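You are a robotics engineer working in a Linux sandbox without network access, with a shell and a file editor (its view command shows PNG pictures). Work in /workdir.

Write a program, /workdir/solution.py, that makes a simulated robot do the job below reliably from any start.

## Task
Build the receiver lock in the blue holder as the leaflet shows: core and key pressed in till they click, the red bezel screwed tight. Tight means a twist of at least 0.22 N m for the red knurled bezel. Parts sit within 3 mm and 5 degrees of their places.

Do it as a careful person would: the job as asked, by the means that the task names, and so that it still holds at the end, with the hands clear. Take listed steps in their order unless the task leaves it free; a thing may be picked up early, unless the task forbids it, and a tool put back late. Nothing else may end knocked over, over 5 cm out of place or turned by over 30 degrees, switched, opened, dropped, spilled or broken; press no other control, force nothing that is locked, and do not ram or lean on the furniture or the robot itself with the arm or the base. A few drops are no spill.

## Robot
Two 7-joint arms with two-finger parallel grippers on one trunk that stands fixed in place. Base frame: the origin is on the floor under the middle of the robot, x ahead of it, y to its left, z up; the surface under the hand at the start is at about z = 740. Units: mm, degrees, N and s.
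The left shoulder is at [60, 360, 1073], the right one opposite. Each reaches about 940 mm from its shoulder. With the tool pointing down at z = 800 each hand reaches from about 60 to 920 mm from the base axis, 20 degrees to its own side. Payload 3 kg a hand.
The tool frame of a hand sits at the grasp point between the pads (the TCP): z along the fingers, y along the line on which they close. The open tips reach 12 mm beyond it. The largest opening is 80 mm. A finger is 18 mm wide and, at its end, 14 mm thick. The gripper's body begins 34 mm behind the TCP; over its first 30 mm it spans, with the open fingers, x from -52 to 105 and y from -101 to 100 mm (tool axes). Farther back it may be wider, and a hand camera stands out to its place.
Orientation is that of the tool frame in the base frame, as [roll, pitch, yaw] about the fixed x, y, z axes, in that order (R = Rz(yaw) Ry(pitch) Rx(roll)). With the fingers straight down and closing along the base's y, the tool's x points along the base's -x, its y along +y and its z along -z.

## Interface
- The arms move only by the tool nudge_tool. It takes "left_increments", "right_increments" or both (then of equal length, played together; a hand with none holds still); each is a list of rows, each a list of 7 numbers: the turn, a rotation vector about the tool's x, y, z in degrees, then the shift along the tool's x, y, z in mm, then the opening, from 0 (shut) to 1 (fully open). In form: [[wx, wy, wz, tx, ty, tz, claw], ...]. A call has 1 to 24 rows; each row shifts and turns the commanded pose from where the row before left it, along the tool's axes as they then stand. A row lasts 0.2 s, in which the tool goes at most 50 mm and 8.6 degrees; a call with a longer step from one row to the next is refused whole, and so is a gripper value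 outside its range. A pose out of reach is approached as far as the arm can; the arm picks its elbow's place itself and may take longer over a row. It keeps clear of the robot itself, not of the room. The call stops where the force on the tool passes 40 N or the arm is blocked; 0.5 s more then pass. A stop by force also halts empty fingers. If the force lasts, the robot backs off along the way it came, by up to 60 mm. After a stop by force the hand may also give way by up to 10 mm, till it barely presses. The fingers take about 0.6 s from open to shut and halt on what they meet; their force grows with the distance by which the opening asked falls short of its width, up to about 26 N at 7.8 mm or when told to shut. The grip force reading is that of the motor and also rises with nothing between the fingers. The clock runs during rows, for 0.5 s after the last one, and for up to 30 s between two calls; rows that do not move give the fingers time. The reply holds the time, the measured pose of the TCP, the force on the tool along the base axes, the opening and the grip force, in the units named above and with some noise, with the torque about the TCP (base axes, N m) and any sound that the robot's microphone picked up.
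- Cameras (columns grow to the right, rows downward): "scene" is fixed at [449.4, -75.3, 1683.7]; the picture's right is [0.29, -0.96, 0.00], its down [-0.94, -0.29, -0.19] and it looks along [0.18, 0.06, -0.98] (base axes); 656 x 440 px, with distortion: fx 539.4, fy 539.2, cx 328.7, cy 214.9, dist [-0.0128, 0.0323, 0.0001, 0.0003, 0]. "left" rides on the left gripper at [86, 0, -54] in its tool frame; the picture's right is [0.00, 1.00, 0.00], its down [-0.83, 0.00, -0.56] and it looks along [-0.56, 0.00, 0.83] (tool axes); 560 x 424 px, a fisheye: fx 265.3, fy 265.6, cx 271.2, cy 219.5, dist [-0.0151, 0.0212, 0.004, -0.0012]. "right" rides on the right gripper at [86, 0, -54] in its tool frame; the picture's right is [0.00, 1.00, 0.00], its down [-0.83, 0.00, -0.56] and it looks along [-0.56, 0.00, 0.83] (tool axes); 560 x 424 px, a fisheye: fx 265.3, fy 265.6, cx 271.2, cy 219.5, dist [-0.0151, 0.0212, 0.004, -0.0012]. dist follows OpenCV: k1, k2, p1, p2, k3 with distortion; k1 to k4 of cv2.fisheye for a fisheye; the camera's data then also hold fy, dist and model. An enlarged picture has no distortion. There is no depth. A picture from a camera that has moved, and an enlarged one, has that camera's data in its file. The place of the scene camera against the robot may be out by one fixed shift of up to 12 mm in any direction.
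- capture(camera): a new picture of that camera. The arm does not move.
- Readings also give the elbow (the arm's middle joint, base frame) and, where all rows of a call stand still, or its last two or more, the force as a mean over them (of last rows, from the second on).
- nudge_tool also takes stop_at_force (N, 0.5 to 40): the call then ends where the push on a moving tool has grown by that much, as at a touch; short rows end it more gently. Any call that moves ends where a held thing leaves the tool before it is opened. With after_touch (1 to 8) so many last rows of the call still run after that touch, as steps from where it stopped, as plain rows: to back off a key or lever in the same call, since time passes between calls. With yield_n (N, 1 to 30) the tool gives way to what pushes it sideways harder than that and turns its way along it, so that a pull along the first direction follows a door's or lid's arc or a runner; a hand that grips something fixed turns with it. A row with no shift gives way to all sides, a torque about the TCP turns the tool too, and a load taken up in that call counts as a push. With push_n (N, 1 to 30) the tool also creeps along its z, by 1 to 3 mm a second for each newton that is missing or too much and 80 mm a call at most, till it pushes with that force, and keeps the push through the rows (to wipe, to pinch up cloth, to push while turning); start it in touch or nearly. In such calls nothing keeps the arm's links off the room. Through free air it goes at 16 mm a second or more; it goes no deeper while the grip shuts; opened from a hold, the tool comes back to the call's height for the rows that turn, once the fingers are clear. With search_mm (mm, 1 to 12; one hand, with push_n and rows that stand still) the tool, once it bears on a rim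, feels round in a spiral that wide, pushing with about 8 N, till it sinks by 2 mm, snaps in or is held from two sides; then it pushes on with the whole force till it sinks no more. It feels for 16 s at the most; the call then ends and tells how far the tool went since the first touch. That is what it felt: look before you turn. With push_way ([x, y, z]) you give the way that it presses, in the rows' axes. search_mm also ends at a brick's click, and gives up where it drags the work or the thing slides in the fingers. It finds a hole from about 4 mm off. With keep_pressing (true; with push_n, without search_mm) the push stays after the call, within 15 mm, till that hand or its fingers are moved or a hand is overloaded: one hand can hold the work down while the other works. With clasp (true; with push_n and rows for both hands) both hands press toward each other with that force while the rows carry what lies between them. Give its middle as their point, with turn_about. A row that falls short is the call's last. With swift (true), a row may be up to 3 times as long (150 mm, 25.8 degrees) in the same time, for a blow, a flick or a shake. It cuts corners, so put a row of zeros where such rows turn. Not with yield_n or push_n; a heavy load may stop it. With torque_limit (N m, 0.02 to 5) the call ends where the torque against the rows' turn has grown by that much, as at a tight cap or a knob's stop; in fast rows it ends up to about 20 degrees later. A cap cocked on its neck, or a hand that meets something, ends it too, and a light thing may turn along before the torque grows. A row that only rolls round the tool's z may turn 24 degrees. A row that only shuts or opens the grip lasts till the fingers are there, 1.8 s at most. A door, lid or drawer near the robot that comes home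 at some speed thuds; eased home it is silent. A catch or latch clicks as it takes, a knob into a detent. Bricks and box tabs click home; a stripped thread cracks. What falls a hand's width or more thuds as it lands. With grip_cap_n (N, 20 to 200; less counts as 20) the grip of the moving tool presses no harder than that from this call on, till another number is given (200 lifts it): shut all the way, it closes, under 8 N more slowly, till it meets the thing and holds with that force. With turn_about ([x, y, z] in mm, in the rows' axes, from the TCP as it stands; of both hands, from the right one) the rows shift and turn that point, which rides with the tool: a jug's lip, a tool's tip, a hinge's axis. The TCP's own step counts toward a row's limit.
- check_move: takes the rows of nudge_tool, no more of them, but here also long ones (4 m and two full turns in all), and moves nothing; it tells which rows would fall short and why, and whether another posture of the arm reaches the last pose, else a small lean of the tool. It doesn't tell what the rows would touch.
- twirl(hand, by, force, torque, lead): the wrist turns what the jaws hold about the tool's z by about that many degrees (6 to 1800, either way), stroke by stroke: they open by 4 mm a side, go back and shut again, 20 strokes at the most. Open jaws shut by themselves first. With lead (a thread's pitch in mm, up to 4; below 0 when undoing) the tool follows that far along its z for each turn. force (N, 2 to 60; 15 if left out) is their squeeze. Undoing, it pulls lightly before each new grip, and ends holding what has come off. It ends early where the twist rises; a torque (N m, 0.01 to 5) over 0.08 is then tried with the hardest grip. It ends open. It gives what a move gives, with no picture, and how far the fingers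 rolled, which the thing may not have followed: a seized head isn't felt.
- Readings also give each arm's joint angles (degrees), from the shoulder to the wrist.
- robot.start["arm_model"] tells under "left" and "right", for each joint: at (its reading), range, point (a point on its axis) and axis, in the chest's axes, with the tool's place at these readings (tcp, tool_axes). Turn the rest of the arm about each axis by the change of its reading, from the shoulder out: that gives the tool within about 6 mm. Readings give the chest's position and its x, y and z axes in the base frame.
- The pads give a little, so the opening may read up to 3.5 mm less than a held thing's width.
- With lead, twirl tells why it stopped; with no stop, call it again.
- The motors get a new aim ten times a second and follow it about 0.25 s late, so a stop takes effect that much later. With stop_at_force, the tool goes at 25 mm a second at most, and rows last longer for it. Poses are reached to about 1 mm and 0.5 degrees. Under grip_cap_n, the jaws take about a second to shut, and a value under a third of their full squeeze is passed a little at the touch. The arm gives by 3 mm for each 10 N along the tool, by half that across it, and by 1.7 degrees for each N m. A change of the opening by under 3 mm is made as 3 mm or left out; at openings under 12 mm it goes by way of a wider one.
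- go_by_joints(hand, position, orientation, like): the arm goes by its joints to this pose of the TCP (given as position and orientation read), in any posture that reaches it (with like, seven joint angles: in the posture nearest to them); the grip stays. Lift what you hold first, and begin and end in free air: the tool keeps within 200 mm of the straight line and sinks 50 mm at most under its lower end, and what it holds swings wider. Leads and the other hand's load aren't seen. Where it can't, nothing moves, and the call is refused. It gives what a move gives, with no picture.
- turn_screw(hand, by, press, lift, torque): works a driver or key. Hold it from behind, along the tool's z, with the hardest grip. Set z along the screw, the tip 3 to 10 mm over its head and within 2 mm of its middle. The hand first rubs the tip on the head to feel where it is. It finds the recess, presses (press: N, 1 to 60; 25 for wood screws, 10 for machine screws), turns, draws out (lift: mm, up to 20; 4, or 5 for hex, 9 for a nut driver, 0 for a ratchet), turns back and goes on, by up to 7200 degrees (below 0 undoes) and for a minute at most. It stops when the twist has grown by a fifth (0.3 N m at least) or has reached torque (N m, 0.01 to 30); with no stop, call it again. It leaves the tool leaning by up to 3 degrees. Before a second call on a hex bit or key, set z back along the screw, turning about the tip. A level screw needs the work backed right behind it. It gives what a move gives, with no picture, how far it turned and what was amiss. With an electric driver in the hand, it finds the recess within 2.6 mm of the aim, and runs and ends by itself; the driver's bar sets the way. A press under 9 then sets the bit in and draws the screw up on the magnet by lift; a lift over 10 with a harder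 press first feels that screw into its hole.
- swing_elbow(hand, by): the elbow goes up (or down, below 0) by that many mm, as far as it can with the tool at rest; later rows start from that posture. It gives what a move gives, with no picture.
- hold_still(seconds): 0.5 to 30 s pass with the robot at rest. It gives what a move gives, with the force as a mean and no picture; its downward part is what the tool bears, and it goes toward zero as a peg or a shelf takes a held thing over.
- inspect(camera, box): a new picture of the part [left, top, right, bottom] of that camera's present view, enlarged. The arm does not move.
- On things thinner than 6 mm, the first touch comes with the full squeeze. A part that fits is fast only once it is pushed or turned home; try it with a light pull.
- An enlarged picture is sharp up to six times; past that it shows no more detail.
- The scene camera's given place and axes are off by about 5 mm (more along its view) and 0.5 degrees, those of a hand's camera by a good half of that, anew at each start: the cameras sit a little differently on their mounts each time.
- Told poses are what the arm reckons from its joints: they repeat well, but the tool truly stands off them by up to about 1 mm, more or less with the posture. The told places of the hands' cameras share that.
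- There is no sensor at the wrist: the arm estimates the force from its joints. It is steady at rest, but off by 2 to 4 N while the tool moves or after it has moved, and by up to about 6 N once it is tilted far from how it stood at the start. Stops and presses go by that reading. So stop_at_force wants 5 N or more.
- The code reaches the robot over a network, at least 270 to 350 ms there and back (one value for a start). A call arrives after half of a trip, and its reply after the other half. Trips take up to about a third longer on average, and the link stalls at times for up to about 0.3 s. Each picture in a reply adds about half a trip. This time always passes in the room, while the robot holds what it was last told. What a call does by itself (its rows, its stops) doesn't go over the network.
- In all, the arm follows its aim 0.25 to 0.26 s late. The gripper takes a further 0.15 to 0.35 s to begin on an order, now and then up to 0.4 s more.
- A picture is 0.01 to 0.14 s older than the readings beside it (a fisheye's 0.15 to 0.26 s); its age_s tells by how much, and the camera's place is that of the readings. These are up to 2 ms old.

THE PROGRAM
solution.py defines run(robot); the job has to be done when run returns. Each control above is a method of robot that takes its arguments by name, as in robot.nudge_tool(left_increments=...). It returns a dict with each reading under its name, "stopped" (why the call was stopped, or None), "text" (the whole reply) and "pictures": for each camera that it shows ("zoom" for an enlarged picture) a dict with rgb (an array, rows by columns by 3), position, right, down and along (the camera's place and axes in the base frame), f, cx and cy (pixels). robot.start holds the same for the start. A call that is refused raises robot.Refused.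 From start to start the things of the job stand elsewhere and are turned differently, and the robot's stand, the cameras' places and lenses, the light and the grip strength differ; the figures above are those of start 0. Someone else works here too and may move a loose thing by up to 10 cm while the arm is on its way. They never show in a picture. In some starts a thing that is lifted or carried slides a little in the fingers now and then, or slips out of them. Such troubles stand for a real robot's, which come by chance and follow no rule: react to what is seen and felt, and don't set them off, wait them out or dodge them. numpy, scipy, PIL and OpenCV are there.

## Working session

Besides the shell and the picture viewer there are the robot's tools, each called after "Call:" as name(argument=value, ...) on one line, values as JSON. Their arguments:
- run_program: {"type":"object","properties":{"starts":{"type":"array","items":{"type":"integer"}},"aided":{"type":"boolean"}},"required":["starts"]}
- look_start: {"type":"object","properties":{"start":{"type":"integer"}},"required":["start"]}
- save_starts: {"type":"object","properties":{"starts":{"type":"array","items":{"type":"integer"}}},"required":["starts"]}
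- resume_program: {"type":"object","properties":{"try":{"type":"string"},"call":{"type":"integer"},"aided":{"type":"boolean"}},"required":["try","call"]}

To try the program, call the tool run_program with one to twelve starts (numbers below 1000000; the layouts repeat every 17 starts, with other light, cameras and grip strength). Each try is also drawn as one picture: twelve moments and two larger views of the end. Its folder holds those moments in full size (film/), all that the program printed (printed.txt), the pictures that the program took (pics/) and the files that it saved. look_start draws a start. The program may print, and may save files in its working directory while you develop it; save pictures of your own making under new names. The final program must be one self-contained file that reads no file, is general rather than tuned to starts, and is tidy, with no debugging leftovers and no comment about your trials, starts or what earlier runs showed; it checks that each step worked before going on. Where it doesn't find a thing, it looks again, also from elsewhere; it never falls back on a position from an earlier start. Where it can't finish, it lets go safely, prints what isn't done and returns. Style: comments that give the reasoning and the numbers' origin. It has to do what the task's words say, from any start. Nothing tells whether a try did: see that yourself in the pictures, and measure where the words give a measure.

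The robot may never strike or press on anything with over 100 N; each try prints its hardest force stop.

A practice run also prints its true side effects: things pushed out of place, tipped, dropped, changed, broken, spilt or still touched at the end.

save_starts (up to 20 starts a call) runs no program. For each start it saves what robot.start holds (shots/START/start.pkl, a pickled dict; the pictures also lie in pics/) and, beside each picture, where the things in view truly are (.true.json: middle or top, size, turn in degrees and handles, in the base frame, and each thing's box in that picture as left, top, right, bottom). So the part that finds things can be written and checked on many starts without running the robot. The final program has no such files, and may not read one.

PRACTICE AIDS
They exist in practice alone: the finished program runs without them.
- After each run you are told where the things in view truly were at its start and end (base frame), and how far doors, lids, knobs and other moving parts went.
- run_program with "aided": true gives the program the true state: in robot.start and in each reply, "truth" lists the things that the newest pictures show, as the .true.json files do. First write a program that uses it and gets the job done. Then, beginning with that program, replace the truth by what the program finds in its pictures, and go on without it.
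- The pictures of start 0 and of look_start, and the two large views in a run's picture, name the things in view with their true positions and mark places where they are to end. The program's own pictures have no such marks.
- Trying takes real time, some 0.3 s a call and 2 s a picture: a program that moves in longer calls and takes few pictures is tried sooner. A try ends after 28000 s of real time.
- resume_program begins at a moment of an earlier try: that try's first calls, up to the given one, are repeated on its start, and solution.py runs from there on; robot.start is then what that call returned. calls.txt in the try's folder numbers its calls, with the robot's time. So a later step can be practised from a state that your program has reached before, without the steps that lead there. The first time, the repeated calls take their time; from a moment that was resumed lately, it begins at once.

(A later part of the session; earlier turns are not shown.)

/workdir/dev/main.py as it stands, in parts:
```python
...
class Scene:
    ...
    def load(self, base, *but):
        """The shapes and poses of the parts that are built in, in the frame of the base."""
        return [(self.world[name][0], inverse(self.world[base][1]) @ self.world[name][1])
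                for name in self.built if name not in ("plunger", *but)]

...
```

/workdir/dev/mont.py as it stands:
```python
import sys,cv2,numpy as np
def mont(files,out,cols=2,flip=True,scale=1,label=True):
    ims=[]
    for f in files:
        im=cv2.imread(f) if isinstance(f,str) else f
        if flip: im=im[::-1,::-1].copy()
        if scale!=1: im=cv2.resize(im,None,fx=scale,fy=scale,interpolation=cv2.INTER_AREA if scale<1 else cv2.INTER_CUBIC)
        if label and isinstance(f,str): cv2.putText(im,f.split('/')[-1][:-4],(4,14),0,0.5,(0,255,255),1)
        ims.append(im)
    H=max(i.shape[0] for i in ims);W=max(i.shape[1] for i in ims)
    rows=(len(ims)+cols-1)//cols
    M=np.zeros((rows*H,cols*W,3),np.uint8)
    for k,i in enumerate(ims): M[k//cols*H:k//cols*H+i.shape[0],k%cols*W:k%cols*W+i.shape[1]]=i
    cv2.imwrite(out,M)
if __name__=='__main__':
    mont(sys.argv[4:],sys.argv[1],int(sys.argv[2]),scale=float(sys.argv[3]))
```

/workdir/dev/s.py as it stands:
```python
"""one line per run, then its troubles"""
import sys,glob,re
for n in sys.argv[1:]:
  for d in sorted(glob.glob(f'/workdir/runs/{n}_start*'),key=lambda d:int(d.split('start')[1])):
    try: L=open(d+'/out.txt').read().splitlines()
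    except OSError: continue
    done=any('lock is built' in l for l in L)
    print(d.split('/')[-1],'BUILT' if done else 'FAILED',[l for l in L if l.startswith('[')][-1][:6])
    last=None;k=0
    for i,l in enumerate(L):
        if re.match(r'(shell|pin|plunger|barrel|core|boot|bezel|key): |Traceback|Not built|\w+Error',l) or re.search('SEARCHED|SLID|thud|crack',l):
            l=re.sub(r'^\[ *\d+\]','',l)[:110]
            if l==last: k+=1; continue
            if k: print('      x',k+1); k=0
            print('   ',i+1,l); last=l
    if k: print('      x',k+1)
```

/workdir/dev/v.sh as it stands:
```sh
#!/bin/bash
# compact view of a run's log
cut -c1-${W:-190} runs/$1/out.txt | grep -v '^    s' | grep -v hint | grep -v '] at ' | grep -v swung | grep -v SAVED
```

```bash
cd /workdir; python3 dev/s.py 021; dev/v.sh 021_start1 | sed -n '/===== plunger/,$p' | head -40
```

```text
021_start0 BUILT [1298]
    75 pin: stopped in row 7 (left hand): the held thing left the tool; the commanded pose is now the measured one
    110 pin: stopped in row 5 (left hand): the held thing left the tool; the commanded pose is now the measured one
    156 pin: the holder isn't where it was
    237 plunger: the plunger has slid
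    317  call go_by_joints left 561.6 thud stopped (left hand): the held thing left the tool; the commanded pose is no
    319 core: stopped (left hand): the held thing left the tool; the commanded pose is now the measured one
    483  SLID [ 0.73 -0.08  4.06] [ 0.09 -1.72  0.37]
021_start1 FAILED [ 536]
    142 plunger: go_by_joints was refused: it found no way there; nothing moved
      x 8
    212  SLID [ 2.19 -0.04  1.56] [-0.    2.16 -0.25]
    214 plunger: the plunger has slid
    221 plunger: stopped in row 5 (left hand): the force on the tool passed its limit at 78 N (the readings are from a
    223 Not built in: plunger, barrel, core, boot, bezel, key
021_start2 FAILED [ 957]
    226  call go_by_joints left 471.9 thud stopped (left hand): the held thing left the tool; the commanded pose is no
    228 core: stopped (left hand): the held thing left the tool; the commanded pose is now the measured one
    332  SLID [-4.54  0.18  3.76] [ 0.17 -1.7  -1.22]
    353 boot: the boot doesn't show in the lock
      x 10
    409 Not built in: boot, bezel, key
021_start3 FAILED [ 952]
    84  SLID [ 0.53 -0.04  0.6 ] [-0.    1.05  0.09]
    225 core: no clear way for the right hand
    280 boot: the boot has slid
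    299 boot: the boot didn't go in
    307 boot: the boot doesn't show in the fingers
    310  SLID [ 6.23 -0.05 -3.08] [ 0.03 -4.   -0.45]
    334  SLID [-1.91  0.01  2.18] [ 0.12  1.99 -1.32]
    336 boot: the boot has slid
    356 boot: the boot didn't go in
    369 boot: the boot doesn't show in the fingers
      x 4
    384  SLID [ 4.25  0.05 -1.42] [ 0.17 -2.86 -0.68]
    390 boot: the boot doesn't show in the fingers
    392 Not built in: boot, bezel, key
021_start5 FAILED [1126]
    125 pin: the holder isn't where it was
    131  call nudge_tool right 302.5 thud, thud stopped in row 11 (right hand): the held thing left the tool; the comm
    149 pin: the pin doesn't show in the fingers
    225 pin: the holder isn't where it was
    227  call go_by_joints left 517.4 thud stopped (left hand): the held thing left the tool; the commanded pose is no
    229 pin: stopped (left hand): the held thing left the tool; the commanded pose is now the measured one
    256 pin: the pin isn't where it was
      x 6
    446 Not built in: pin, plunger, barrel, core, boot, bezel, key
021_start6 FAILED [ 750]
    181 core: the core isn't where it was
    215 core: no clear way for the right hand
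    293 boot: the boot didn't go in
    297 boot: the boot doesn't show in the fingers
      x 9
    331 Not built in: boot, bezel, key
021_start7 BUILT [1186]
    49 shell: no clear way for the right hand
021_start8 BUILT [1402]
    297  SLID [ 3.48  0.11 -0.81] [-0.03  1.78  0.43]
    314 boot: the boot didn't go in
    317  SLID [ 1.52  0.02 -3.43] [-0.05 12.08 -1.31]
    354 boot: the boot doesn't show in the lock
    361 boot: the boot stands 17.3 mm too high
    471 key: the key didn't go in
[ 398] ===== plunger 278.5
[ 405] pick plunger left 1.14 29.7 [-0.14  5.86  6.02] [ 0.02 -0.98  0.21]
[ 415] aim 0.7 0.7 176.01 [0.44 0.02 0.79] [ 0.19  0.12 -0.14]
[ 417] aim 0.68 0.67 191.44 [-0.26  0.39 -0.1 ] [0.08 0.02 0.06]
[ 424] closed 18.5 40.7 [-0.4  0.3  2.9]
[ 427] held 0.68 0.68 [0.55 0.   0.59] [-0.    0.1  -0.09] 18.5 40.7
[ 427] seating inf 102.57
[ 427] meet [540.   0. 850.] [ 0.   -0.94 -0.34] 1.36 [-0.85  0.37 -0.38]
plunger: go_by_joints was refused: it found no way there; nothing moved
[ 431] TROUBLE [([731.0, 300.0, 880.0], 90, 9.0)]
[ 432] held 0.68 0.68 [ 0.04  0.01 -0.03] [0.   0.03 0.07] 18.5 41.2
[ 432] seating inf 102.6
[ 432] meet [540.   0. 850.] [ 0.   -0.94 -0.34] 1.57 [-0.85  0.37 -0.38]
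plunger: go_by_joints was refused: it found no way there; nothing moved
[ 436] TROUBLE [([731.0, 300.0, 943.0], 90, 9.0)]
[ 437] held 0.68 0.68 [ 0.03 -0.   -0.02] [-0.    0.04 -0.02] 18.5 41.2
[ 437] seating inf 102.63
[ 438] meet [540.   0. 850.] [ 0.   -0.94 -0.34] 1.62 [-0.85  0.37 -0.38]
plunger: go_by_joints was refused: it found no way there; nothing moved
[ 440] TROUBLE [([731.0, 300.0, 943.0], 90, 9.0)]
[ 441] held 0.68 0.68 [-0.  0.  0.] [ 0.   -0.01  0.02] 18.5 41.2
[ 441] seating inf 102.63
[ 441] meet [540.   0. 850.] [ 0.   -0.94 -0.34] 1.37 [-0.85  0.37 -0.38]
plunger: go_by_joints was refused: it found no way there; nothing moved
[ 443] TROUBLE [([731.0, 300.0, 943.0], 90, 9.0)]
[ 444] held 0.67 0.67 [-0.  0.  0.] [0.   0.01 0.01] 18.5 41.2
[ 444] seating inf 102.63
[ 445] meet [540.   0. 850.] [ 0.   -0.94 -0.34] 1.7 [-0.85  0.37 -0.38]
plunger: go_by_joints was refused: it found no way there; nothing moved
[ 447] TROUBLE [([731.0, 300.0, 943.0], 90, 9.0)]
[ 448] held 0.68 0.68 [ 0.01 -0.   -0.01] [-0.    0.   -0.02] 18.5 41.2
[ 448] seating inf 102.64
[ 448] meet [540.   0. 850.] [ 0.   -0.94 -0.34] 1.5 [-0.85  0.37 -0.38]
plunger: go_by_joints was refused: it found no way there; nothing moved
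[ 450] TROUBLE [([731.0, 300.0, 943.0], 90, 9.0)]
[ 451] held 0.68 0.68 [-0.04  0.    0.03] [ 0.   -0.02  0.03] 18.5 41.2
[ 451] seating inf 102.61
[ 452] meet [540.   0. 850.] [ 0.   -0.94 -0.34] 1.49 [-0.85  0.37 -0.38]
plunger: go_by_joints was refused: it found no way there; nothing moved
[ 454] TROUBLE [([731.0, 300.0, 943.0], 90, 9.0)]
```

```bash
cd /workdir && W=420; sed -n '195,226p' runs/021_start1/out.txt | cut -c1-420; tail -32 runs/021_start1/calls.txt | cut -c1-200
```

```text
    s042_aim c187
[ 496] aim 0.69 0.68 191.28 [-0.02  0.14  0.19] [ 0.03  0.14 -0.  ]
    s043_aim c190
[ 501] at grip [ 0.33 -0.09  0.3 ] [-0.6 -0.3  1.3]
[ 502] closed 18.5 40.8 [-0.4 -0.3  1.3]
[ 505] held 0.8 0.8 [-0.26  0.03  0.36] [-0.   -0.01 -0.19] 18.5 40.6
    s044_held c198
[ 505] seating inf 101.8
[ 506] meet [540.   0. 850.] [ 0.   -0.94 -0.34] 1.74 [-0.85  0.36 -0.39]
plunger: go_by_joints was refused: it found no way there; nothing moved
[ 509] TROUBLE [([530.0, 0.0, 879.0], 90, -91.0)]
[ 510] held 0.78 0.77 [ 0.11  0.03 -0.11] [ 0.   -0.08  0.07] 18.5 40.9
    s045_held c202
[ 510] seating inf 101.72
[ 510] meet [540.   0. 850.] [ 0.   -0.94 -0.34] 1.38 [-0.85  0.36 -0.39]
[ 518] swung left 396.2 0.44 [-2.71 -0.04  2.94 -0.06 -0.65 -1.04  0.14]
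[ 521] held 0.44 0.71 [ 3.91 -0.01 -0.28] [-0.01  8.43 -0.09] 18.5 41.3
[ 521] SLID [ 2.19 -0.04  1.56] [-0.    2.16 -0.25]
    s046_held c206
plunger: the plunger has slid
[ 522] TROUBLE [([540.0, -9.0, 847.0], 68, 141.0)]
[ 523] held 0.71 0.71 [-0.06  0.01  0.04] [-0.    0.04 -0.05] 18.5 41.3
    s047_held c208
[ 523] seating inf 103.93
[ 524] set down plunger [528.04   6.92 753.49] [ 0.17 -0.87 -0.46] 90
[ 526] call nudge_tool left 402.0 None stopped in row 5 (left hand): the force on the tool passed its limit at 78 N (the readings are from after the 
plunger: stopped in row 5 (left hand): the force on the tool passed its limit at 78 N (the readings are from after the stop); the commanded pose is now the measured one
[ 527] TROUBLE [([535.0, -5.0, 811.0], 79, 135.0)]
Not built in: plunger, barrel, core, boot, bezel, key
[ 529] set down plunger [529.35   7.23 753.37] [ 0.   -0.9  -0.44] 90
[ 531] call nudge_tool left 407.0 None stopped in row 3 (left hand): the force on the tool passed its limit at 212 N (the readings are from after the
[ 536] swung left 412.1 0.47 [ 0.62  0.17 -0.69 -0.12 -0.23  0.06  0.14]
175 350.9 s go_by_joints
176 351.2 s inspect
177 364.5 s go_by_joints
178 366.0 s nudge_tool
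179 369.0 s go_by_joints
180 369.4 s inspect
181 371.4 s nudge_tool
182 372.6 s nudge_tool
183 373.0 s inspect
184 375.1 s nudge_tool
185 376.8 s nudge_tool
186 378.5 s nudge_tool
187 380.0 s nudge_tool
188 381.2 s nudge_tool
189 382.9 s nudge_tool
190 385.2 s nudge_tool
191 385.6 s inspect
192 388.0 s nudge_tool
193 388.8 s capture
194 389.3 s inspect
195 391.4 s nudge_tool
196 396.2 s go_by_joints
197 397.9 s nudge_tool
198 398.3 s inspect
199 399.1 s capture
200 399.7 s inspect
201 402.0 s nudge_tool
202 402.3 s capture
203 405.4 s nudge_tool
204 407.0 s nudge_tool
205 408.7 s nudge_tool
206 412.1 s go_by_joints
```

View /workdir/runs/021_start1/film.png

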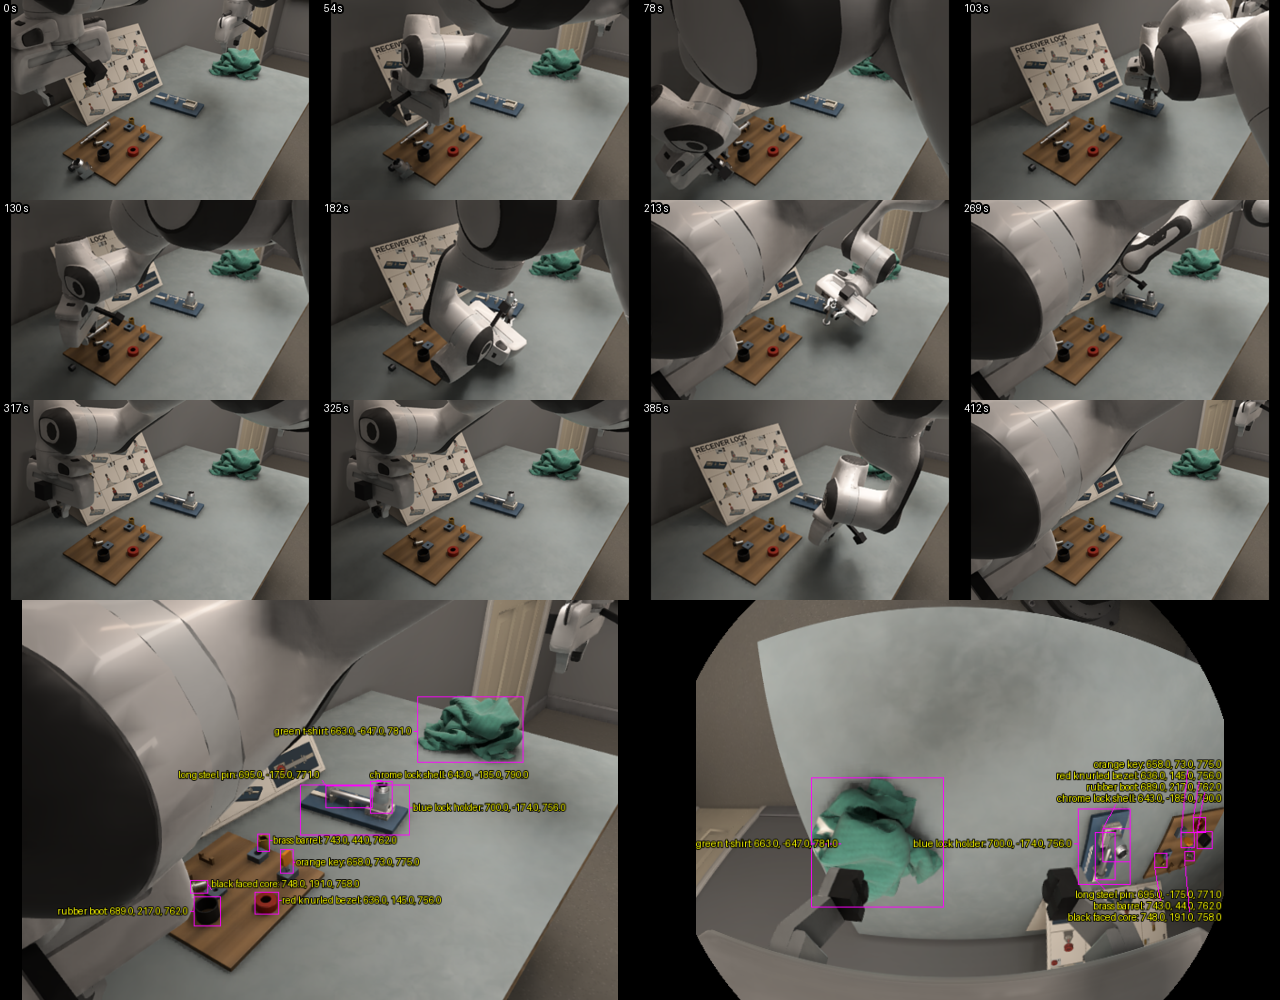

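```bash
cd /workdir && cat > dev/t17.py <<'E'
import sys,glob,pickle,numpy as np
np.set_printoptions(precision=1,suppress=True,linewidth=200)
def calls(d):
    f=open(d+'/log.pkl','rb');out=[]
    while True:
        try: n,k,o=pickle.load(f)
        except EOFError: return out
        if isinstance(o,dict): o.pop('pictures',None)
        out.append((n,k,o))
if __name__=='__main__':
  for d in sys.argv[1:]:
    L=calls('/workdir/runs/'+d)
    for i,(n,k,o) in enumerate(L):
        if isinstance(o,dict) and 'left the tool' in str(o.get('stopped')):
            side='left' if 'left hand' in o['stopped'] else 'right'
            print(d,i)
            for n,k,o in L[i-4:i+1]:
                if not isinstance(o,dict): continue
                r=k.get(side+'_increments')
                print('   ',n[:6],o['time_s'],np.array(o[side+'_position']),o[side+'_opening'],o[side+'_grip_force'],np.array(o[side+'_wrist_force']),(len(r),np.array(r[0][:6])) if r else '',str(o['stopped'])[:18])
E
python3 dev/t17.py 021_start0 021_start2 021_start5 020_start6
```

```text
021_start0 71
    nudge_ 130.4 [725.  161.4 774.5] 25.9 0.0 [ 0.  -0.8  2.7] (4, array([-0.1, -0. , -0.1, -0. ,  0. ,  2.1])) None
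    nudge_ 131.9 [724.8 162.3 771. ] 25.9 0.0 [-0.6 -1.3  1.1] (3, array([-0.1, -0. ,  0.1, -0.1,  0.1,  1.9])) None
    nudge_ 133.1 [724.9 161.3 767.9] 25.9 0.1 [-1.  -0.6  1.1] (2, array([ 0.3, -0.2,  0.2,  0.8, -0.1,  2.8])) None
    nudge_ 134.7 [725.  161.3 768. ] 15.1 26.3 [-0.6 -0.7  1. ] (2, array([0., 0., 0., 0., 0., 0.])) None
    nudge_ 136.7 [724.4 160.9 798.2] 0.0 20.9 [-0.1 -1.3 -0.7] (7, array([ 0. ,  0. ,  0. ,  0.1, -0. , -5. ])) stopped in row 7 (
021_start0 104
    nudge_ 186.0 [724.3 162.9 774.2] 25.9 0.1 [ 0.9 -0.8  1.8] (4, array([-0.1, -0. ,  0.1, -0. ,  0.1,  2.4])) None
    nudge_ 187.5 [726.  162.3 771. ] 25.9 0.0 [ 0.  -1.1  0.2] (3, array([ 0.2, -0.1, -0.1,  0.2, -0.5,  1.7])) None
    nudge_ 188.7 [724.8 161.9 768.9] 25.9 0.0 [-0.3 -1.6 -0.3] (2, array([0. , 0.3, 0.3, 0. , 0.7, 2.6])) None
    nudge_ 190.4 [724.9 162.  768.8] 15.1 25.8 [-0.7 -1.2  0.3] (2, array([0., 0., 0., 0., 0., 0.])) None
    nudge_ 192.1 [725.2 162.4 788.7] 0.0 20.0 [ 0.  -1.2 -0.2] (8, array([ 0. ,  0. ,  0. ,  0. , -0. , -4.3])) stopped in row 5 (
021_start0 310
    nudge_ 552.1 [613.5  64.3 763.1] 11.5 26.2 [-0.3 -1.8  1.2] (2, array([0., 0., 0., 0., 0., 0.])) None
    nudge_ 554.5 [613.2  64.4 793.3] 11.5 26.5 [-0.2 -0.6 -1.8] (8, array([ 0. ,  0. ,  0. ,  0. , -0. , -4.3])) NoneTraceback (most recent call last):
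  File "/workdir/dev/t17.py", line 20, in <module>
    print('   ',n[:6],o['time_s'],np.array(o[side+'_position']),o[side+'_opening'],o[side+'_grip_force'],np.array(o[side+'_wrist_force']),(len(r),np.array(r[0][:6])) if r else '',str(o['stopped'])[:18])
                      ~^^^^^^^^^^
KeyError: 'time_s'
```

```bash
cd /workdir && sed -i 's/if not isinstance(o,dict): continue/if not isinstance(o,dict) or "time_s" not in o: continue/; s/L\[i-4:i+1\]/L[i-3:i+1]/' dev/t17.py && python3 dev/t17.py 021_start0 021_start2 021_start5 020_start6 | tail -n +11; grep -n "pick pin\|pick core" runs/021_start{0,2,5}/out.txt runs/020_start6/out.txt | cut -c1-140;  dev/v.sh 021_start5 | sed -n '/===== pin/,$p' | head -48
```

```text
021_start0 310
    nudge_ 554.5 [613.2  64.4 793.3] 11.5 26.5 [-0.2 -0.6 -1.8] (8, array([ 0. ,  0. ,  0. ,  0. , -0. , -4.3])) None
    nudge_ 557.2 [612.8  63.8 893.7] 11.5 25.7 [ 0.4 -0.4  0.5] (4, array([  0. ,   0. ,   0. ,   0.3,  -0.1, -33.3])) None
    go_by_ 561.6 [540.9   0.7 892.2] 0.0 20.3 [-1.4 -2.3  0.6]  stopped (left hand
021_start2 245
    nudge_ 465.7 [634.  114.5 785.3] 11.4 29.1 [-0.4  2.3 -1.7] (8, array([ 0. ,  0. ,  0. , -1.8,  0. , -3.9])) None
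    nudge_ 468.4 [633.9 115.1 885.6] 11.4 29.4 [ 0.7  2.1 -2.7] (4, array([  0. ,   0. ,   0. , -13.7,   0. , -30.4])) None
    go_by_ 471.9 [541.5  -5.1 872.7] 0.0 20.4 [-0.7  0.3  1. ]  stopped (left hand
021_start2 365
    nudge_ 689.4 [531.8  -1.2 769.8] 45.8 0.0 [1.  0.8 1.6] (4, array([-0.1, -0. ,  0. , -0.2,  0.1,  2.6])) None
    nudge_ 690.9 [532.2  -1.3 766.2] 45.8 0.1 [1.7 0.1 0.6] (3, array([0.1, 0.1, 0. , 0.3, 0. , 1.6])) None
    nudge_ 692.1 [530.4  -0.7 764.3] 45.8 0.0 [1.4 1.3 0.6] (2, array([ 0. , -0.5, -0.1,  0.9, -0.1,  2.2])) None
    nudge_ 693.6 [530.5  -0.6 764.5] 32.3 2.3 [1.6 1.4 1. ] (2, array([0., 0., 0., 0., 0., 0.])) stopped in row 2 (
021_start5 149
    go_by_ 299.4 [ 440.2 -500.  1030.2] 15.1 31.9 [ 0.  -0.4 -2.1]  None
    nudge_ 302.5 [ 502.9 -181.9 1089. ] 0.0 25.1 [-0.7  0.5 -0.1] (14, array([0., 0., 0., 0., 0., 0.])) stopped in row 11 
021_start5 245
    nudge_ 512.0 [ 670.4 -179.5  830. ] 15.4 32.1 [ 0.2 -1.7 -2.2] (9, array([ 0.,  0.,  0.,  0.,  0., -5.])) None
    nudge_ 513.8 [ 671.2 -179.9  930.1] 15.4 32.4 [-1.5 -1.2 -2.7] (4, array([  0. ,   0. ,   0. ,   8.9,  -0. , -32.1])) None
    go_by_ 517.4 [ 492.   476.5 1042.7] 0.0 24.6 [-1.1  0.1  1.5]  stopped (left hand
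020_start6 78
    nudge_ 147.8 [742.8 211.  798.8] 15.1 39.0 [ 2.5 -2.2 -2.1] (7, array([ 0.,  0.,  0., -0., -0., -5.])) None
    nudge_ 151.0 [743.3 212.2 898.4] 0.0 29.9 [ 0.9 -1.   0.9] (4, array([  0. ,   0. ,   0. ,  -0.1,  -0.2, -33.3])) stopped in row 4 (
020_start6 263
    nudge_ 474.0 [719.3 354.5 784.8] 11.4 39.0 [ 1.2 -2.  -0.2] (7, array([ 0. ,  0. ,  0. ,  0.1,  0. , -5. ])) None
    nudge_ 478.0 [687.5 292.7 884.1] 0.0 28.0 [ 1.5 -1.5  2. ] (14, array([  0. ,   0. ,   0. ,   0.3,   0. , -33.3])) stopped in row 5 (
020_start6 295
    nudge_ 532.2 [658.3 359.6 756.7] 22.0 0.0 [ 0.2 -0.2  2. ] (3, array([-0. ,  0. , -0. , -0.1,  0.2,  2.2])) None
    nudge_ 533.5 [658.3 359.6 754.4] 22.0 0.0 [-0.9 -0.4  1.5] (2, array([-0.1,  0. , -0.1,  0.3, -0.5,  2. ])) None
    nudge_ 535.2 [658.4 359.6 754.6] 11.6 39.3 [-0.9 -0.4  1.6] (2, array([0., 0., 0., 0., 0., 0.])) None
    nudge_ 537.6 [658.5 360.8 785.1] 0.0 30.2 [ 0.9 -1.   1.6] (7, array([ 0. ,  0. ,  0. ,  0. ,  0.2, -5. ])) stopped in row 7 (
runs/021_start0/out.txt:66:[ 235] pick pin left 0.23 26 [-0.03  3.   66.  ] [ 0.01 -1.   -0.  ]
runs/021_start0/out.txt:102:[ 292] pick pin left 0.82 26 [-0.09  3.   66.  ] [ 0.03 -1.   -0.  ]
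runs/021_start0/out.txt:136:[ 346] pick pin left 1.69 26 [-0.22  2.99 66.  ] [ 0.07 -1.   -0.  ]
runs/021_start0/out.txt:305:[ 656] pick core left 0.76 22.4 [ 5.91  0.05 12.45] [-0.98 -0.01 -0.18]
runs/021_start0/out.txt:338:[ 727] pick core right 0.88 22.4 [ 7.2  -5.39 10.96] [-0.8   0.6   0.05]
runs/021_start2/out.txt:71:[ 255] pick pin left 1.57 26 [ 0.18  2.89 66.78] [-0.06 -0.96 -0.26]
runs/021_start2/out.txt:214:[ 572] pick core left 3.78 22.4 [8.64 0.1  5.51] [-0.96 -0.01 -0.28]
runs/021_start2/out.txt:247:[ 645] pick core left 0.71 22.4 [ 5.74 -6.79  9.99] [-0.64  0.75 -0.15]
runs/021_start5/out.txt:89:[ 324] pick pin left 1.43 26 [ 0.35  2.98 87.45] [-0.12 -0.99 -0.01]
runs/021_start5/out.txt:189:[ 587] pick pin right 1.43 26 [-2.35  5.43 86.46] [ 0.39 -0.91  0.16]
runs/020_start6/out.txt:73:[ 183] pick pin left 0.46 26 [ 0.  3. 66.] [-0. -1. -0.]
runs/020_start6/out.txt:115:[ 255] pick pin left 0.9 26 [ 0.27  2.99 87.44] [-0.09 -1.   -0.01]
runs/020_start6/out.txt:255:[ 505] pick core left 0.85 22.4 [ 3.73 -4.59  9.6 ] [-0.62  0.76 -0.17]
runs/020_start6/out.txt:287:[ 569] pick core left 1.78 22.4 [0.66 5.89 9.54] [-0.11 -0.98 -0.16]
runs/020_start6/out.txt:317:[ 634] pick core left 1.91 22.4 [ 2.2  -5.57  8.26] [-0.37  0.93  0.06]
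[ 295] ===== pin 159.0
[ 305] near board 0.66 1159.39 [ 1.51  0.98 -0.09]
[ 306] examined pin 0.42 [792.49 111.28 765.11] [-0.   -1.    0.01] [([793.0, 112.0, 765.0], 90, 2.0)]
[ 312] near board 0.54 565.51 [0.64 0.29 0.09]
[ 313] examined core 0.5 [758.43 153.39 758.06] [-0.87 -0.45  0.18] [([758.0, 154.0, 758.0], 80, 28.0)]
[ 324] pick pin left 1.43 26 [ 0.35  2.98 87.45] [-0.12 -0.99 -0.01]
[ 335] aim 0.54 0.54 408.17 [0.31 0.5  0.01] [ 0.02  0.   -0.01]
[ 339] aim 0.55 0.55 395.85 [ 0.01  0.07 -0.16] [-0.07  0.01 -0.01]
[ 345] closed 15.1 31.5 [ 0.6 -0.5  1.2]
[ 349] held 0.56 0.46 [ 0.02  0.02 -0.36] [0.   0.31 0.06] 15.1 31.9
[ 349] seating inf 89.97
[ 350] meet [540.   0. 850.] [ 0. -1. -0.] 0.94 [0.26 0.97 0.  ]
[ 361] held 0.5 0.43 [-0.09 -0.04  0.23] [ 0.   -0.24  0.14] 15.1 31.9
[ 369] aim 0.47 0.47 323.28 [ 0.49 -1.87 -0.3 ] [-0.87  0.15 -0.01]
[ 374] aim 0.45 0.44 308.27 [-0.19 -0.09  0.01] [-0.03 -0.04 -0.03]
[ 382] closed 15.1 32.3 [-0.6  2.6  1.3]
[ 391] held 0.34 0.29 [-0.25 -0.24  0.4 ] [-0.    0.11  0.08] 15.1 32.8
[ 391] seating 0.05 90.12
[ 399] held 0.4 0.4 [ 0.09 -0.04 -1.11] [-0.   -0.85 -0.07] 15.1 31.9
[ 400] holder 0.42 554.49 [-2.41  0.62 -0.4 ] [ 0.05 -0.04 -0.25]
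[ 400] lock 0.32 [-0.06  0.24 -0.06] [ 0.11 -0.11 -0.26]
[ 407] held 0.37 0.37 [0.05 0.01 0.1 ] [-0.    0.02 -0.13] 15.1 31.6
[ 408] holder 0.25 1559.64 [ 1.85 -0.57  0.1 ] [-0.1   0.05  0.16]
pin: the holder isn't where it was
[ 409] TROUBLE [([680.0, -182.0, 785.0], 89, 84.0)]
[ 438] fixtures (0.42, [971.0, -62.0], -91) (0.57, [715.0, 105.0], -90) (0.16, [648.0, 121.0], -94)
[ 449] call nudge_tool right 302.5 thud, thud stopped in row 11 (right hand): the held thing left the tool; the commanded pose is now the measured one
[ 478] fixtures (0.33, [968.0, -62.0], -91) (0.55, [715.0, 105.0], -90) (0.48, [653.0, -177.0], -11)
[ 482] found key 0.31 0.31
[ 491] held 0.03 0.07 [-0.06  0.03  0.27] [ 0.   -0.87  0.18] 0.0 25.4
pin: the pin doesn't show in the fingers
[ 492] TROUBLE [([376.0, -68.0, 750.0], 87, 26.0)]
[ 512] fixtures (0.45, [973.0, -61.0], -88) (0.6, [713.0, 103.0], -90) (0.48, [654.0, -178.0], -11)
[ 547] fixtures (0.34, [967.0, -61.0], -90) (0.56, [713.0, 103.0], -90) (0.48, [654.0, -178.0], -10)
[ 550] found pin 0.44 0.1
[ 565] examined pin 0.5 [376.34 -68.91 749.82] [-0.85 -0.52  0.05] [([376.0, -68.0, 750.0], 87, 26.0)]
[ 587] pick pin right 1.43 26 [-2.35  5.43 86.46] [ 0.39 -0.91  0.16]
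[ 605] aim 0.52 0.52 413.22 [-0.88  0.12 -0.64] [-0.32  0.54  0.01]
[ 609] aim 0.53 0.55 395.09 [0.15 0.18 0.44] [ 0.07 -0.07 -0.  ]
[ 616] closed 15.4 32.0 [-0.1  0.3 -0.2]
[ 621] held 0.42 0.12 [ 0.06 -0.34  0.01] [-0.    0.72 -0.5 ] 15.4 32.0
[ 621] seating inf 99.83
[ 621] meet [540.   0. 850.] [ 0.    0.94 -0.34] 3.13 [ 0.15 -0.99 -0.06]
[ 635] held 0.45 0.38 [ 0.04 -0.16 -0.26] [0.   0.12 0.11] 15.4 31.8
[ 645] aim 0.46 0.46 380.27 [ 0.05  2.13 -0.05] [ 0.05  0.21 -0.02]
[ 650] aim 0.43 0.39 324.89 [0.11 0.17 0.11] [ 0.03 -0.02 -0.02]
[ 661] closed 15.4 31.7 [-1.  -3.9  0.6]
[ 671] held 0.41 0.38 [0.43 0.2  0.27] [-0.    0.37  0.19] 15.4 32.4
```

```bash
cd /workdir && for k in 6 3 8 2; do echo START $k; sed -n '/===== boot/,$p' runs/021_start$k/out.txt | grep -v "swung\|SAVED\|at grip\|near\|TROUBLE" | cut -c1-150 | awk '/^    s/{printf " %s",$1; next}{printf "\n%s",$0}' | head -24; echo; done
```

```text
START 6

[ 656] ===== boot 495.7
[ 665] examined boot 0.55 [690.75  71.03 757.66] [-0.    0.32 -0.95] [([691.0, 72.0, 758.0], 19, -104.0)] s060_examine s061_examine
[ 666] pick boot left 0.01 45.8 [ 0.  0. 24.] [ 0.  0. -1.]
[ 670] aim 0.45 0.45 489.88 [ 0.48 -0.09  1.09] [ 0.28 -0.79 -0.27] s062_aim
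[ 673] aim 0.43 0.41 435.22 [ 0.15  0.15 -0.2 ] [ 0.02  0.09 -0.32] s063_aim
[ 680] call nudge_tool left 527.8 None stopped in row 2 (left hand): the held thing left the tool; the commanded pose is now the measured one
[ 680] closed 32.8 2.8 [2.6 0.7 1.3]
[ 684] held 0.35 0.35 [-2.68 -0.19  0.57] [ 0.05 -2.19  1.77] 32.8 2.8 s064_held
[ 684] seating 0.02 1.9
[ 689] held 0.32 0.3 [-0.51  0.15  0.34] [ 0.15 -0.15 -1.2 ] 32.8 2.8 s065_held
[ 689] holder 0.39 2439.9 [-0.8   0.85  1.3 ] [-0.39  0.17  0.48]
[ 690] lock 0.25 [ 0.03 -0.12 -0.07] [-0.24 -0.12 -0.19] s066_target
[ 699] held 0.35 0.33 [ 0.19  0.01 -0.18] [-0.04 -0.09 -0.03] 32.8 2.5 s067_held
[ 700] holder 0.42 3878.78 [0.01 0.28 1.3 ] [-0.52  0.14  0.2 ]
[ 701] lock 0.3 [-0.01 -0.49 -0.09] [-0.47  0.09 -0.82] s068_target
[ 707] lined up [0.64 0.12 1.93] [-0.02  0.13  0.21] [ 1.3 -0.6  1.2]
[ 715] call nudge_tool left 553.5 None stopped in row 24 (left hand): the force on the tool changed by as much as was asked; the commanded pose now l
[ 720] call nudge_tool left 555.7 None stopped in row 7 (left hand): the force on the tool changed by as much as was asked; the commanded pose now li
[ 720] lowered 14 [ 1.69 -1.08 19.43] [ 1.6 -0.9  1.5]
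boot: the boot didn't go in
[ 728] held 0.12 0.1 [-0.53 -0.23 -2.11] [-0.33 -2.4  -0.35] 35.9 14.5 s069_held
boot: the boot doesn't show in the fingers
[ 731] held 0.1 0.11 [-1.02 -0.11 -1.29] [ 0.24 -1.08  0.56] 35.9 14.5 s070_held

START 3

[ 664] ===== boot 495.8
[ 670] examined boot 0.63 [583.03 121.47 762.16] [-0. -0.  1.] [([583.0, 121.0, 762.0], 0, -88.0)] s060_examine s061_examine
[ 671] pick boot right 0.0 45.8 [ 0.  0. 24.] [ 0.  0. -1.]
[ 678] aim 0.62 0.61 487.37 [-0.15 -1.48 -1.03] [-0.34  0.22  1.71] s062_aim
[ 681] aim 0.6 0.57 430.64 [0.05 0.11 0.18] [0.18 0.14 4.53] s063_aim
[ 688] call nudge_tool right 527.8 None stopped in row 2 (right hand): the held thing left the tool; the commanded pose is now the measured one
[ 688] closed 32.4 1.7 [-0.7  1.4  0.3]
[ 692] held 0.33 0.33 [-2.4  -0.01  1.11] [ 0.41 -1.68 -0.15] 32.4 1.9 s064_held
[ 692] seating 0.02 1.8
[ 698] held 0.44 0.44 [-2.09 -0.01  2.34] [-0.73  0.73 -0.44] 32.4 1.9 s065_held
boot: the boot has slid
[ 701] held 0.44 0.44 [ 0.24  0.03 -0.22] [-0.03 -0.04 -0.29] 32.4 1.9 s066_held
[ 701] seating 0.06 1.08
[ 705] held 0.45 0.45 [-0.33 -0.08  0.26] [-0.47  0.19 -0.84] 32.4 2.1 s067_held
[ 705] holder 0.46 2373.05 [-0.79 -1.12 -0.27] [ 0.14  0.02 -0.55]
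[ 705] lock 0.36 [-0.59 -0.39  0.03] [-0.3   0.38 -0.13] s068_target
[ 715] held 0.44 0.38 [ 0.14  0.07 -0.13] [ 0.68 -0.24  1.11] 32.4 2.0 s069_held
[ 716] holder 0.52 4006.52 [ 0.3   0.08 -0.57] [-0.06  0.45  0.38]
[ 717] lock 0.44 [-0.16  0.04  0.11] [-0.1   0.08 -0.37] s070_target
[ 723] lined up [-0.2  -0.26  2.6 ] [-0.42 -0.2  -0.1 ] [0.6 0.6 0.3]
[ 735] call nudge_tool right 557.3 None stopped in row 24 (right hand): the force on the tool changed by as much as was asked; the commanded pose now 
[ 739] call nudge_tool right 559.3 None stopped in row 6 (right hand): the force on the tool changed by as much as was asked; the commanded pose now l
[ 739] lowered 14 [ 0.21  0.74 17.27] [0.3 0.3 0.9]

START 8

[ 729] ===== boot 588.1
[ 735] examined boot 0.63 [669.01 144.07 762.41] [-0.  0.  1.] [([668.0, 144.0, 762.0], 0, -117.0)] s069_examine s070_examine
[ 735] pick boot left 0.01 45.8 [ 0.  0. 24.] [ 0.  0. -1.]
[ 739] aim 0.67 0.66 491.87 [-0.46  0.4   0.11] [ 0.4  -0.05 -0.02] s071_aim
[ 742] aim 0.67 0.69 439.15 [-0.04  0.01  0.08] [-0.01  0.05 -0.02] s072_aim
[ 749] closed 33.7 1.8 [0.7 0.9 2. ]
[ 754] held 0.25 0.39 [ 0.57 -0.02 -0.12] [ 0.87 -1.09  1.43] 34.3 4.3
[ 754] SLID [ 3.48  0.11 -0.81] [-0.03  1.78  0.43] s073_held
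[ 754] seating 0.02 2.06
[ 761] held 0.28 0.29 [-0.31 -0.01 -0.73] [ 0.05 -2.12 -1.69] 34.3 3.8 s074_held
[ 761] holder 0.42 2776.61 [0.43 0.   0.77] [-0.19  0.2   0.07]
[ 761] lock 0.34 [0.15 0.01 0.15] [-0.   -0.24 -1.35] s075_target
[ 771] held 0.33 0.33 [ 0.22  0.01 -0.13] [-0.03  0.05 -0.53] 34.3 4.1 s076_held
[ 772] holder 0.53 4683.93 [1.08 0.34 0.67] [-0.23  0.17  1.2 ]
[ 773] lock 0.38 [-0.09  0.01  0.48] [ 0.03 -0.19 -0.87] s077_target
[ 780] lined up [-0.04 -0.21  1.59] [-0.09 -0.31 -0.02] [1.4 0.9 0.4]
[ 791] call nudge_tool left 642.5 None stopped in row 23 (left hand): the force on the tool changed by as much as was asked; the commanded pose now l
[ 797] call nudge_tool left 644.8 None stopped in row 7 (left hand): the force on the tool changed by as much as was asked; the commanded pose now li
[ 797] lowered 14 [ 0.34  0.02 18.01] [0.8 0.1 1.5]
boot: the boot didn't go in
[ 807] held 0.17 0.4 [ 1.36 -0.03 -1.98] [ 0.39  1.74 -0.64] 34.8 5.7
[ 807] SLID [ 1.52  0.02 -3.43] [-0.05 12.08 -1.31] s078_held
[ 807] seating 0.72 12.05

START 2

[ 763] ===== boot 612.5
[ 770] examined boot 0.3 [662.79 383.56 759.6 ] [-0.03 -0.44 -0.9 ] [([662.0, 384.0, 759.0], 24, 111.0)] s069_examine s070_examine
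[ 771] pick boot left 0.3 45.8 [ 0.73 -1.1  20.27] [-0.24  0.37 -0.9 ]
[ 775] aim 0.68 0.68 362.96 [ 0.    1.37 -0.72] [ 2.31 -2.67 -1.23] s071_aim
[ 778] aim 0.67 0.61 331.64 [ 0.04 -0.08  0.28] [-0.11 -1.72 -3.89] s072_aim
[ 785] closed 33.8 1.2 [-1.1  0.4 -1.2]
[ 790] held 0.63 0.63 [ 0.58 -0.12  1.07] [-0.1   2.    0.08] 33.9 1.9 s073_held
[ 790] seating 1.16 28.22
[ 790] set down boot [529.     0.15 761.75] [ 0.47 -0.   -0.88] 0
[ 818] examined boot 0.62 [531.9   -0.33 753.17] [-0.01 -0.    1.  ] [([531.0, 0.0, 753.0], 0, 30.0)] s074_examine s075_examine
[ 818] pick boot right 0.01 45.8 [ 0.  0. 24.] [ 0.  0. -1.]
[ 825] aim 0.61 0.61 490.41 [-0.53  0.1  -0.41] [-0.12  0.15  0.03] s076_aim
[ 828] aim 0.56 0.51 441.26 [ 0.05 -0.28  0.15] [0.02 0.15 1.12] s077_aim
[ 835] call nudge_tool right 693.6 None stopped in row 2 (right hand): the held thing left the tool; the commanded pose is now the measured one
[ 835] closed 32.3 2.3 [1.6 1.4 1. ]
[ 840] held 0.27 0.38 [-2.27  0.01  1.03] [ 0.48 -1.77 -0.21] 32.3 2.0
[ 840] SLID [-4.54  0.18  3.76] [ 0.17 -1.7  -1.22] s078_held
[ 840] seating 0.01 1.63
[ 847] held 0.36 0.37 [-0.42 -0.07  0.29] [-0.32  0.69 -0.48] 32.3 2.7 s079_held
[ 847] holder 0.4 2214.95 [0.98 0.97 0.49] [ 0.09  0.11 -0.64]
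[ 847] lock 0.31 [-0.46 -0.05  0.  ] [-0.07  0.43  0.59] s080_target
[ 858] held 0.33 0.33 [ 0.39 -0.01 -0.33] [-0.16  0.02 -0.25] 32.3 2.4 s081_held
[ 859] holder 0.43 3661.26 [0.89 0.11 0.81] [ 0.04  0.01 -0.54]
```

```bash
cd /workdir/runs && python3 ../dev/mont.py /workdir/tmp/m.png 4 0.7 021_start6/s06{4,7,8,9}_*.jpg 021_start3/s06{4,5,9}_*.jpg 021_start3/s071_*.jpg 021_start8/s07{3,6,8}_*.jpg 021_start2/s078_*.jpg
```

```text
(no output)
```

View /workdir/tmp/m.png

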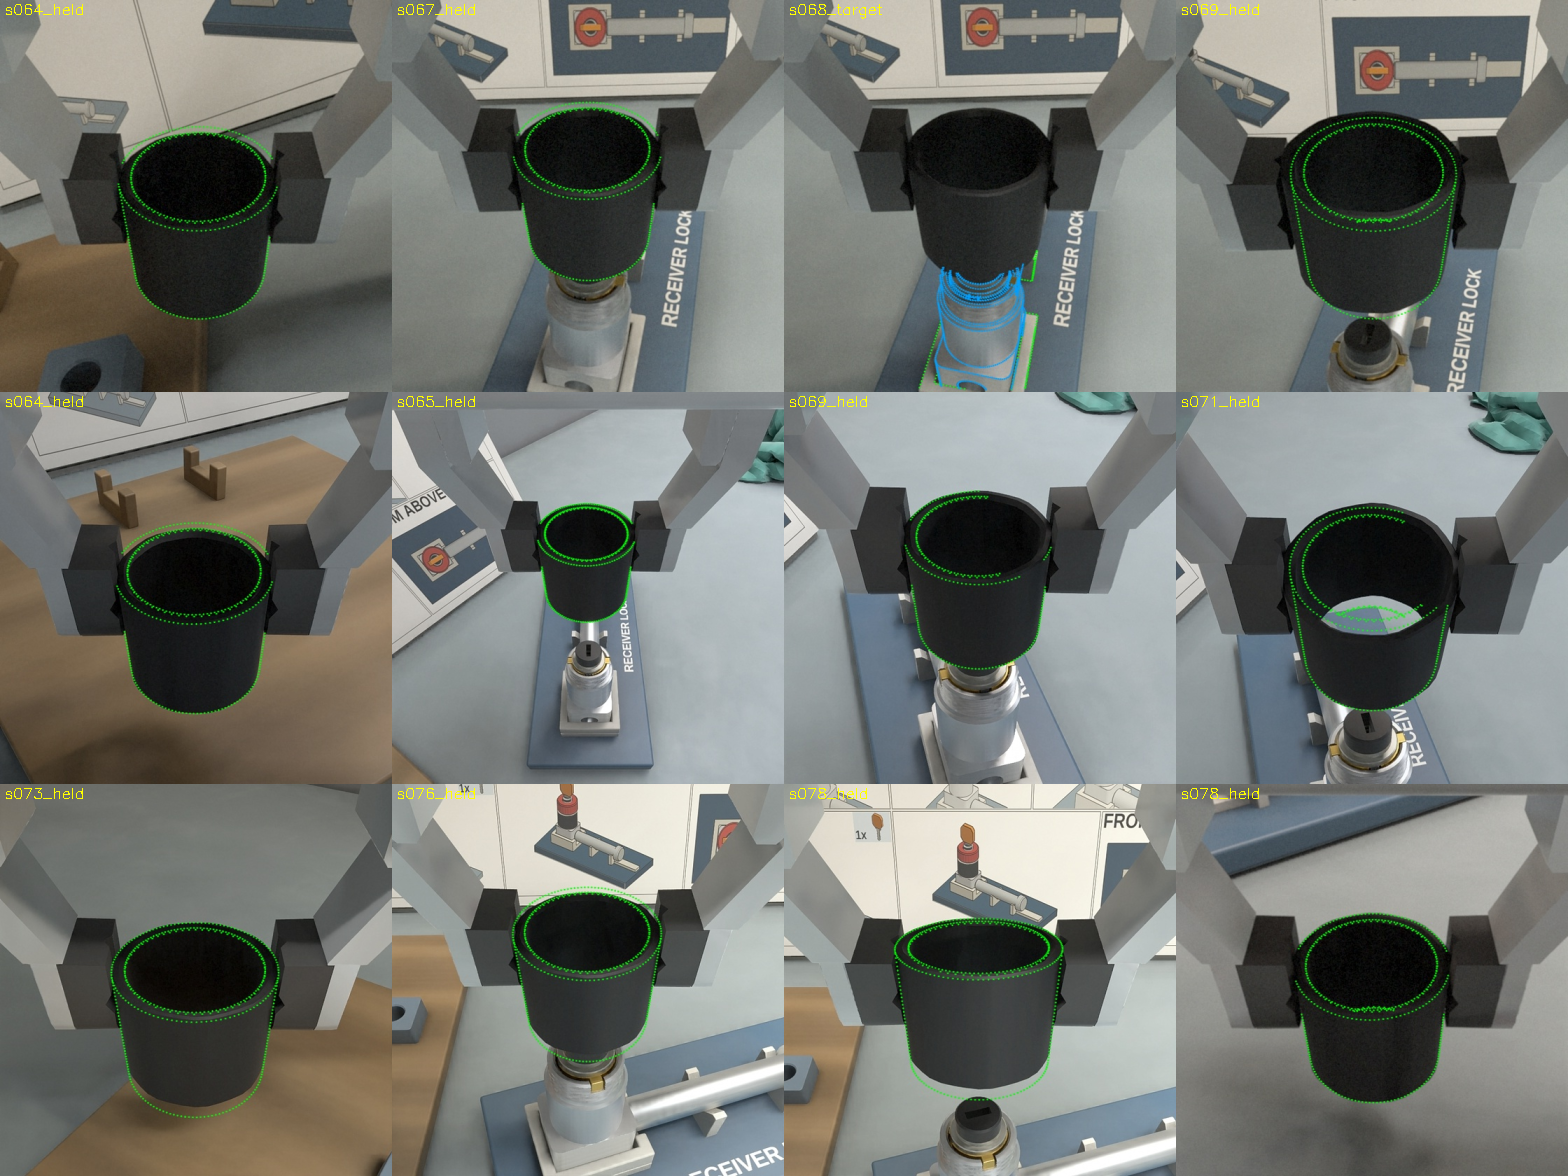

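```bash
cd /workdir/runs && grep -h -B4 -A3 "holder isn't" 021_start0/out.txt 021_start5/out.txt | grep -v "swung" | cut -c1-120; python3 ../dev/mont.py /workdir/tmp/m.png 3 0.85 $(ls 021_start0/*moved.jpg 021_start5/*moved.jpg) $(ls 021_start5/*examine.jpg | tail -2) $(ls 021_start2/*review.jpg | tail -1)
```

```text
[ 376] held 0.46 0.46 [-0.07 -0.04  0.08] [-0.   -0.12  0.05] 15.1 25.5
    s026_held c144
[ 377] holder 0.25 1592.36 [ 0.08  0.41 -0.36] [0.16 0.13 0.02]
    s027_moved c144
pin: the holder isn't where it was
[ 378] TROUBLE [([605.0, -130.0, 787.0], 90, 69.0)]
--
[ 407] held 0.37 0.37 [0.05 0.01 0.1 ] [-0.    0.02 -0.13] 15.1 31.6
    s028_held c132
[ 408] holder 0.25 1559.64 [ 1.85 -0.57  0.1 ] [-0.1   0.05  0.16]
    s029_moved c132
pin: the holder isn't where it was
[ 409] TROUBLE [([680.0, -182.0, 785.0], 89, 84.0)]
--
[ 690] held 0.48 0.48 [ 0.08 -0.   -0.06] [ 0.    0.01 -0.06] 15.4 32.1
    s042_held c241
[ 691] holder 0.27 1935.05 [ 0.17 -0.1   0.29] [0.01 0.14 0.04]
    s043_moved c241
pin: the holder isn't where it was
[ 693] TROUBLE [([681.0, -182.0, 788.0], 90, 41.0)]
[ 702] call go_by_joints left 517.4 thud stopped (left hand): the held thing left the tool; the commanded pose is now th
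```

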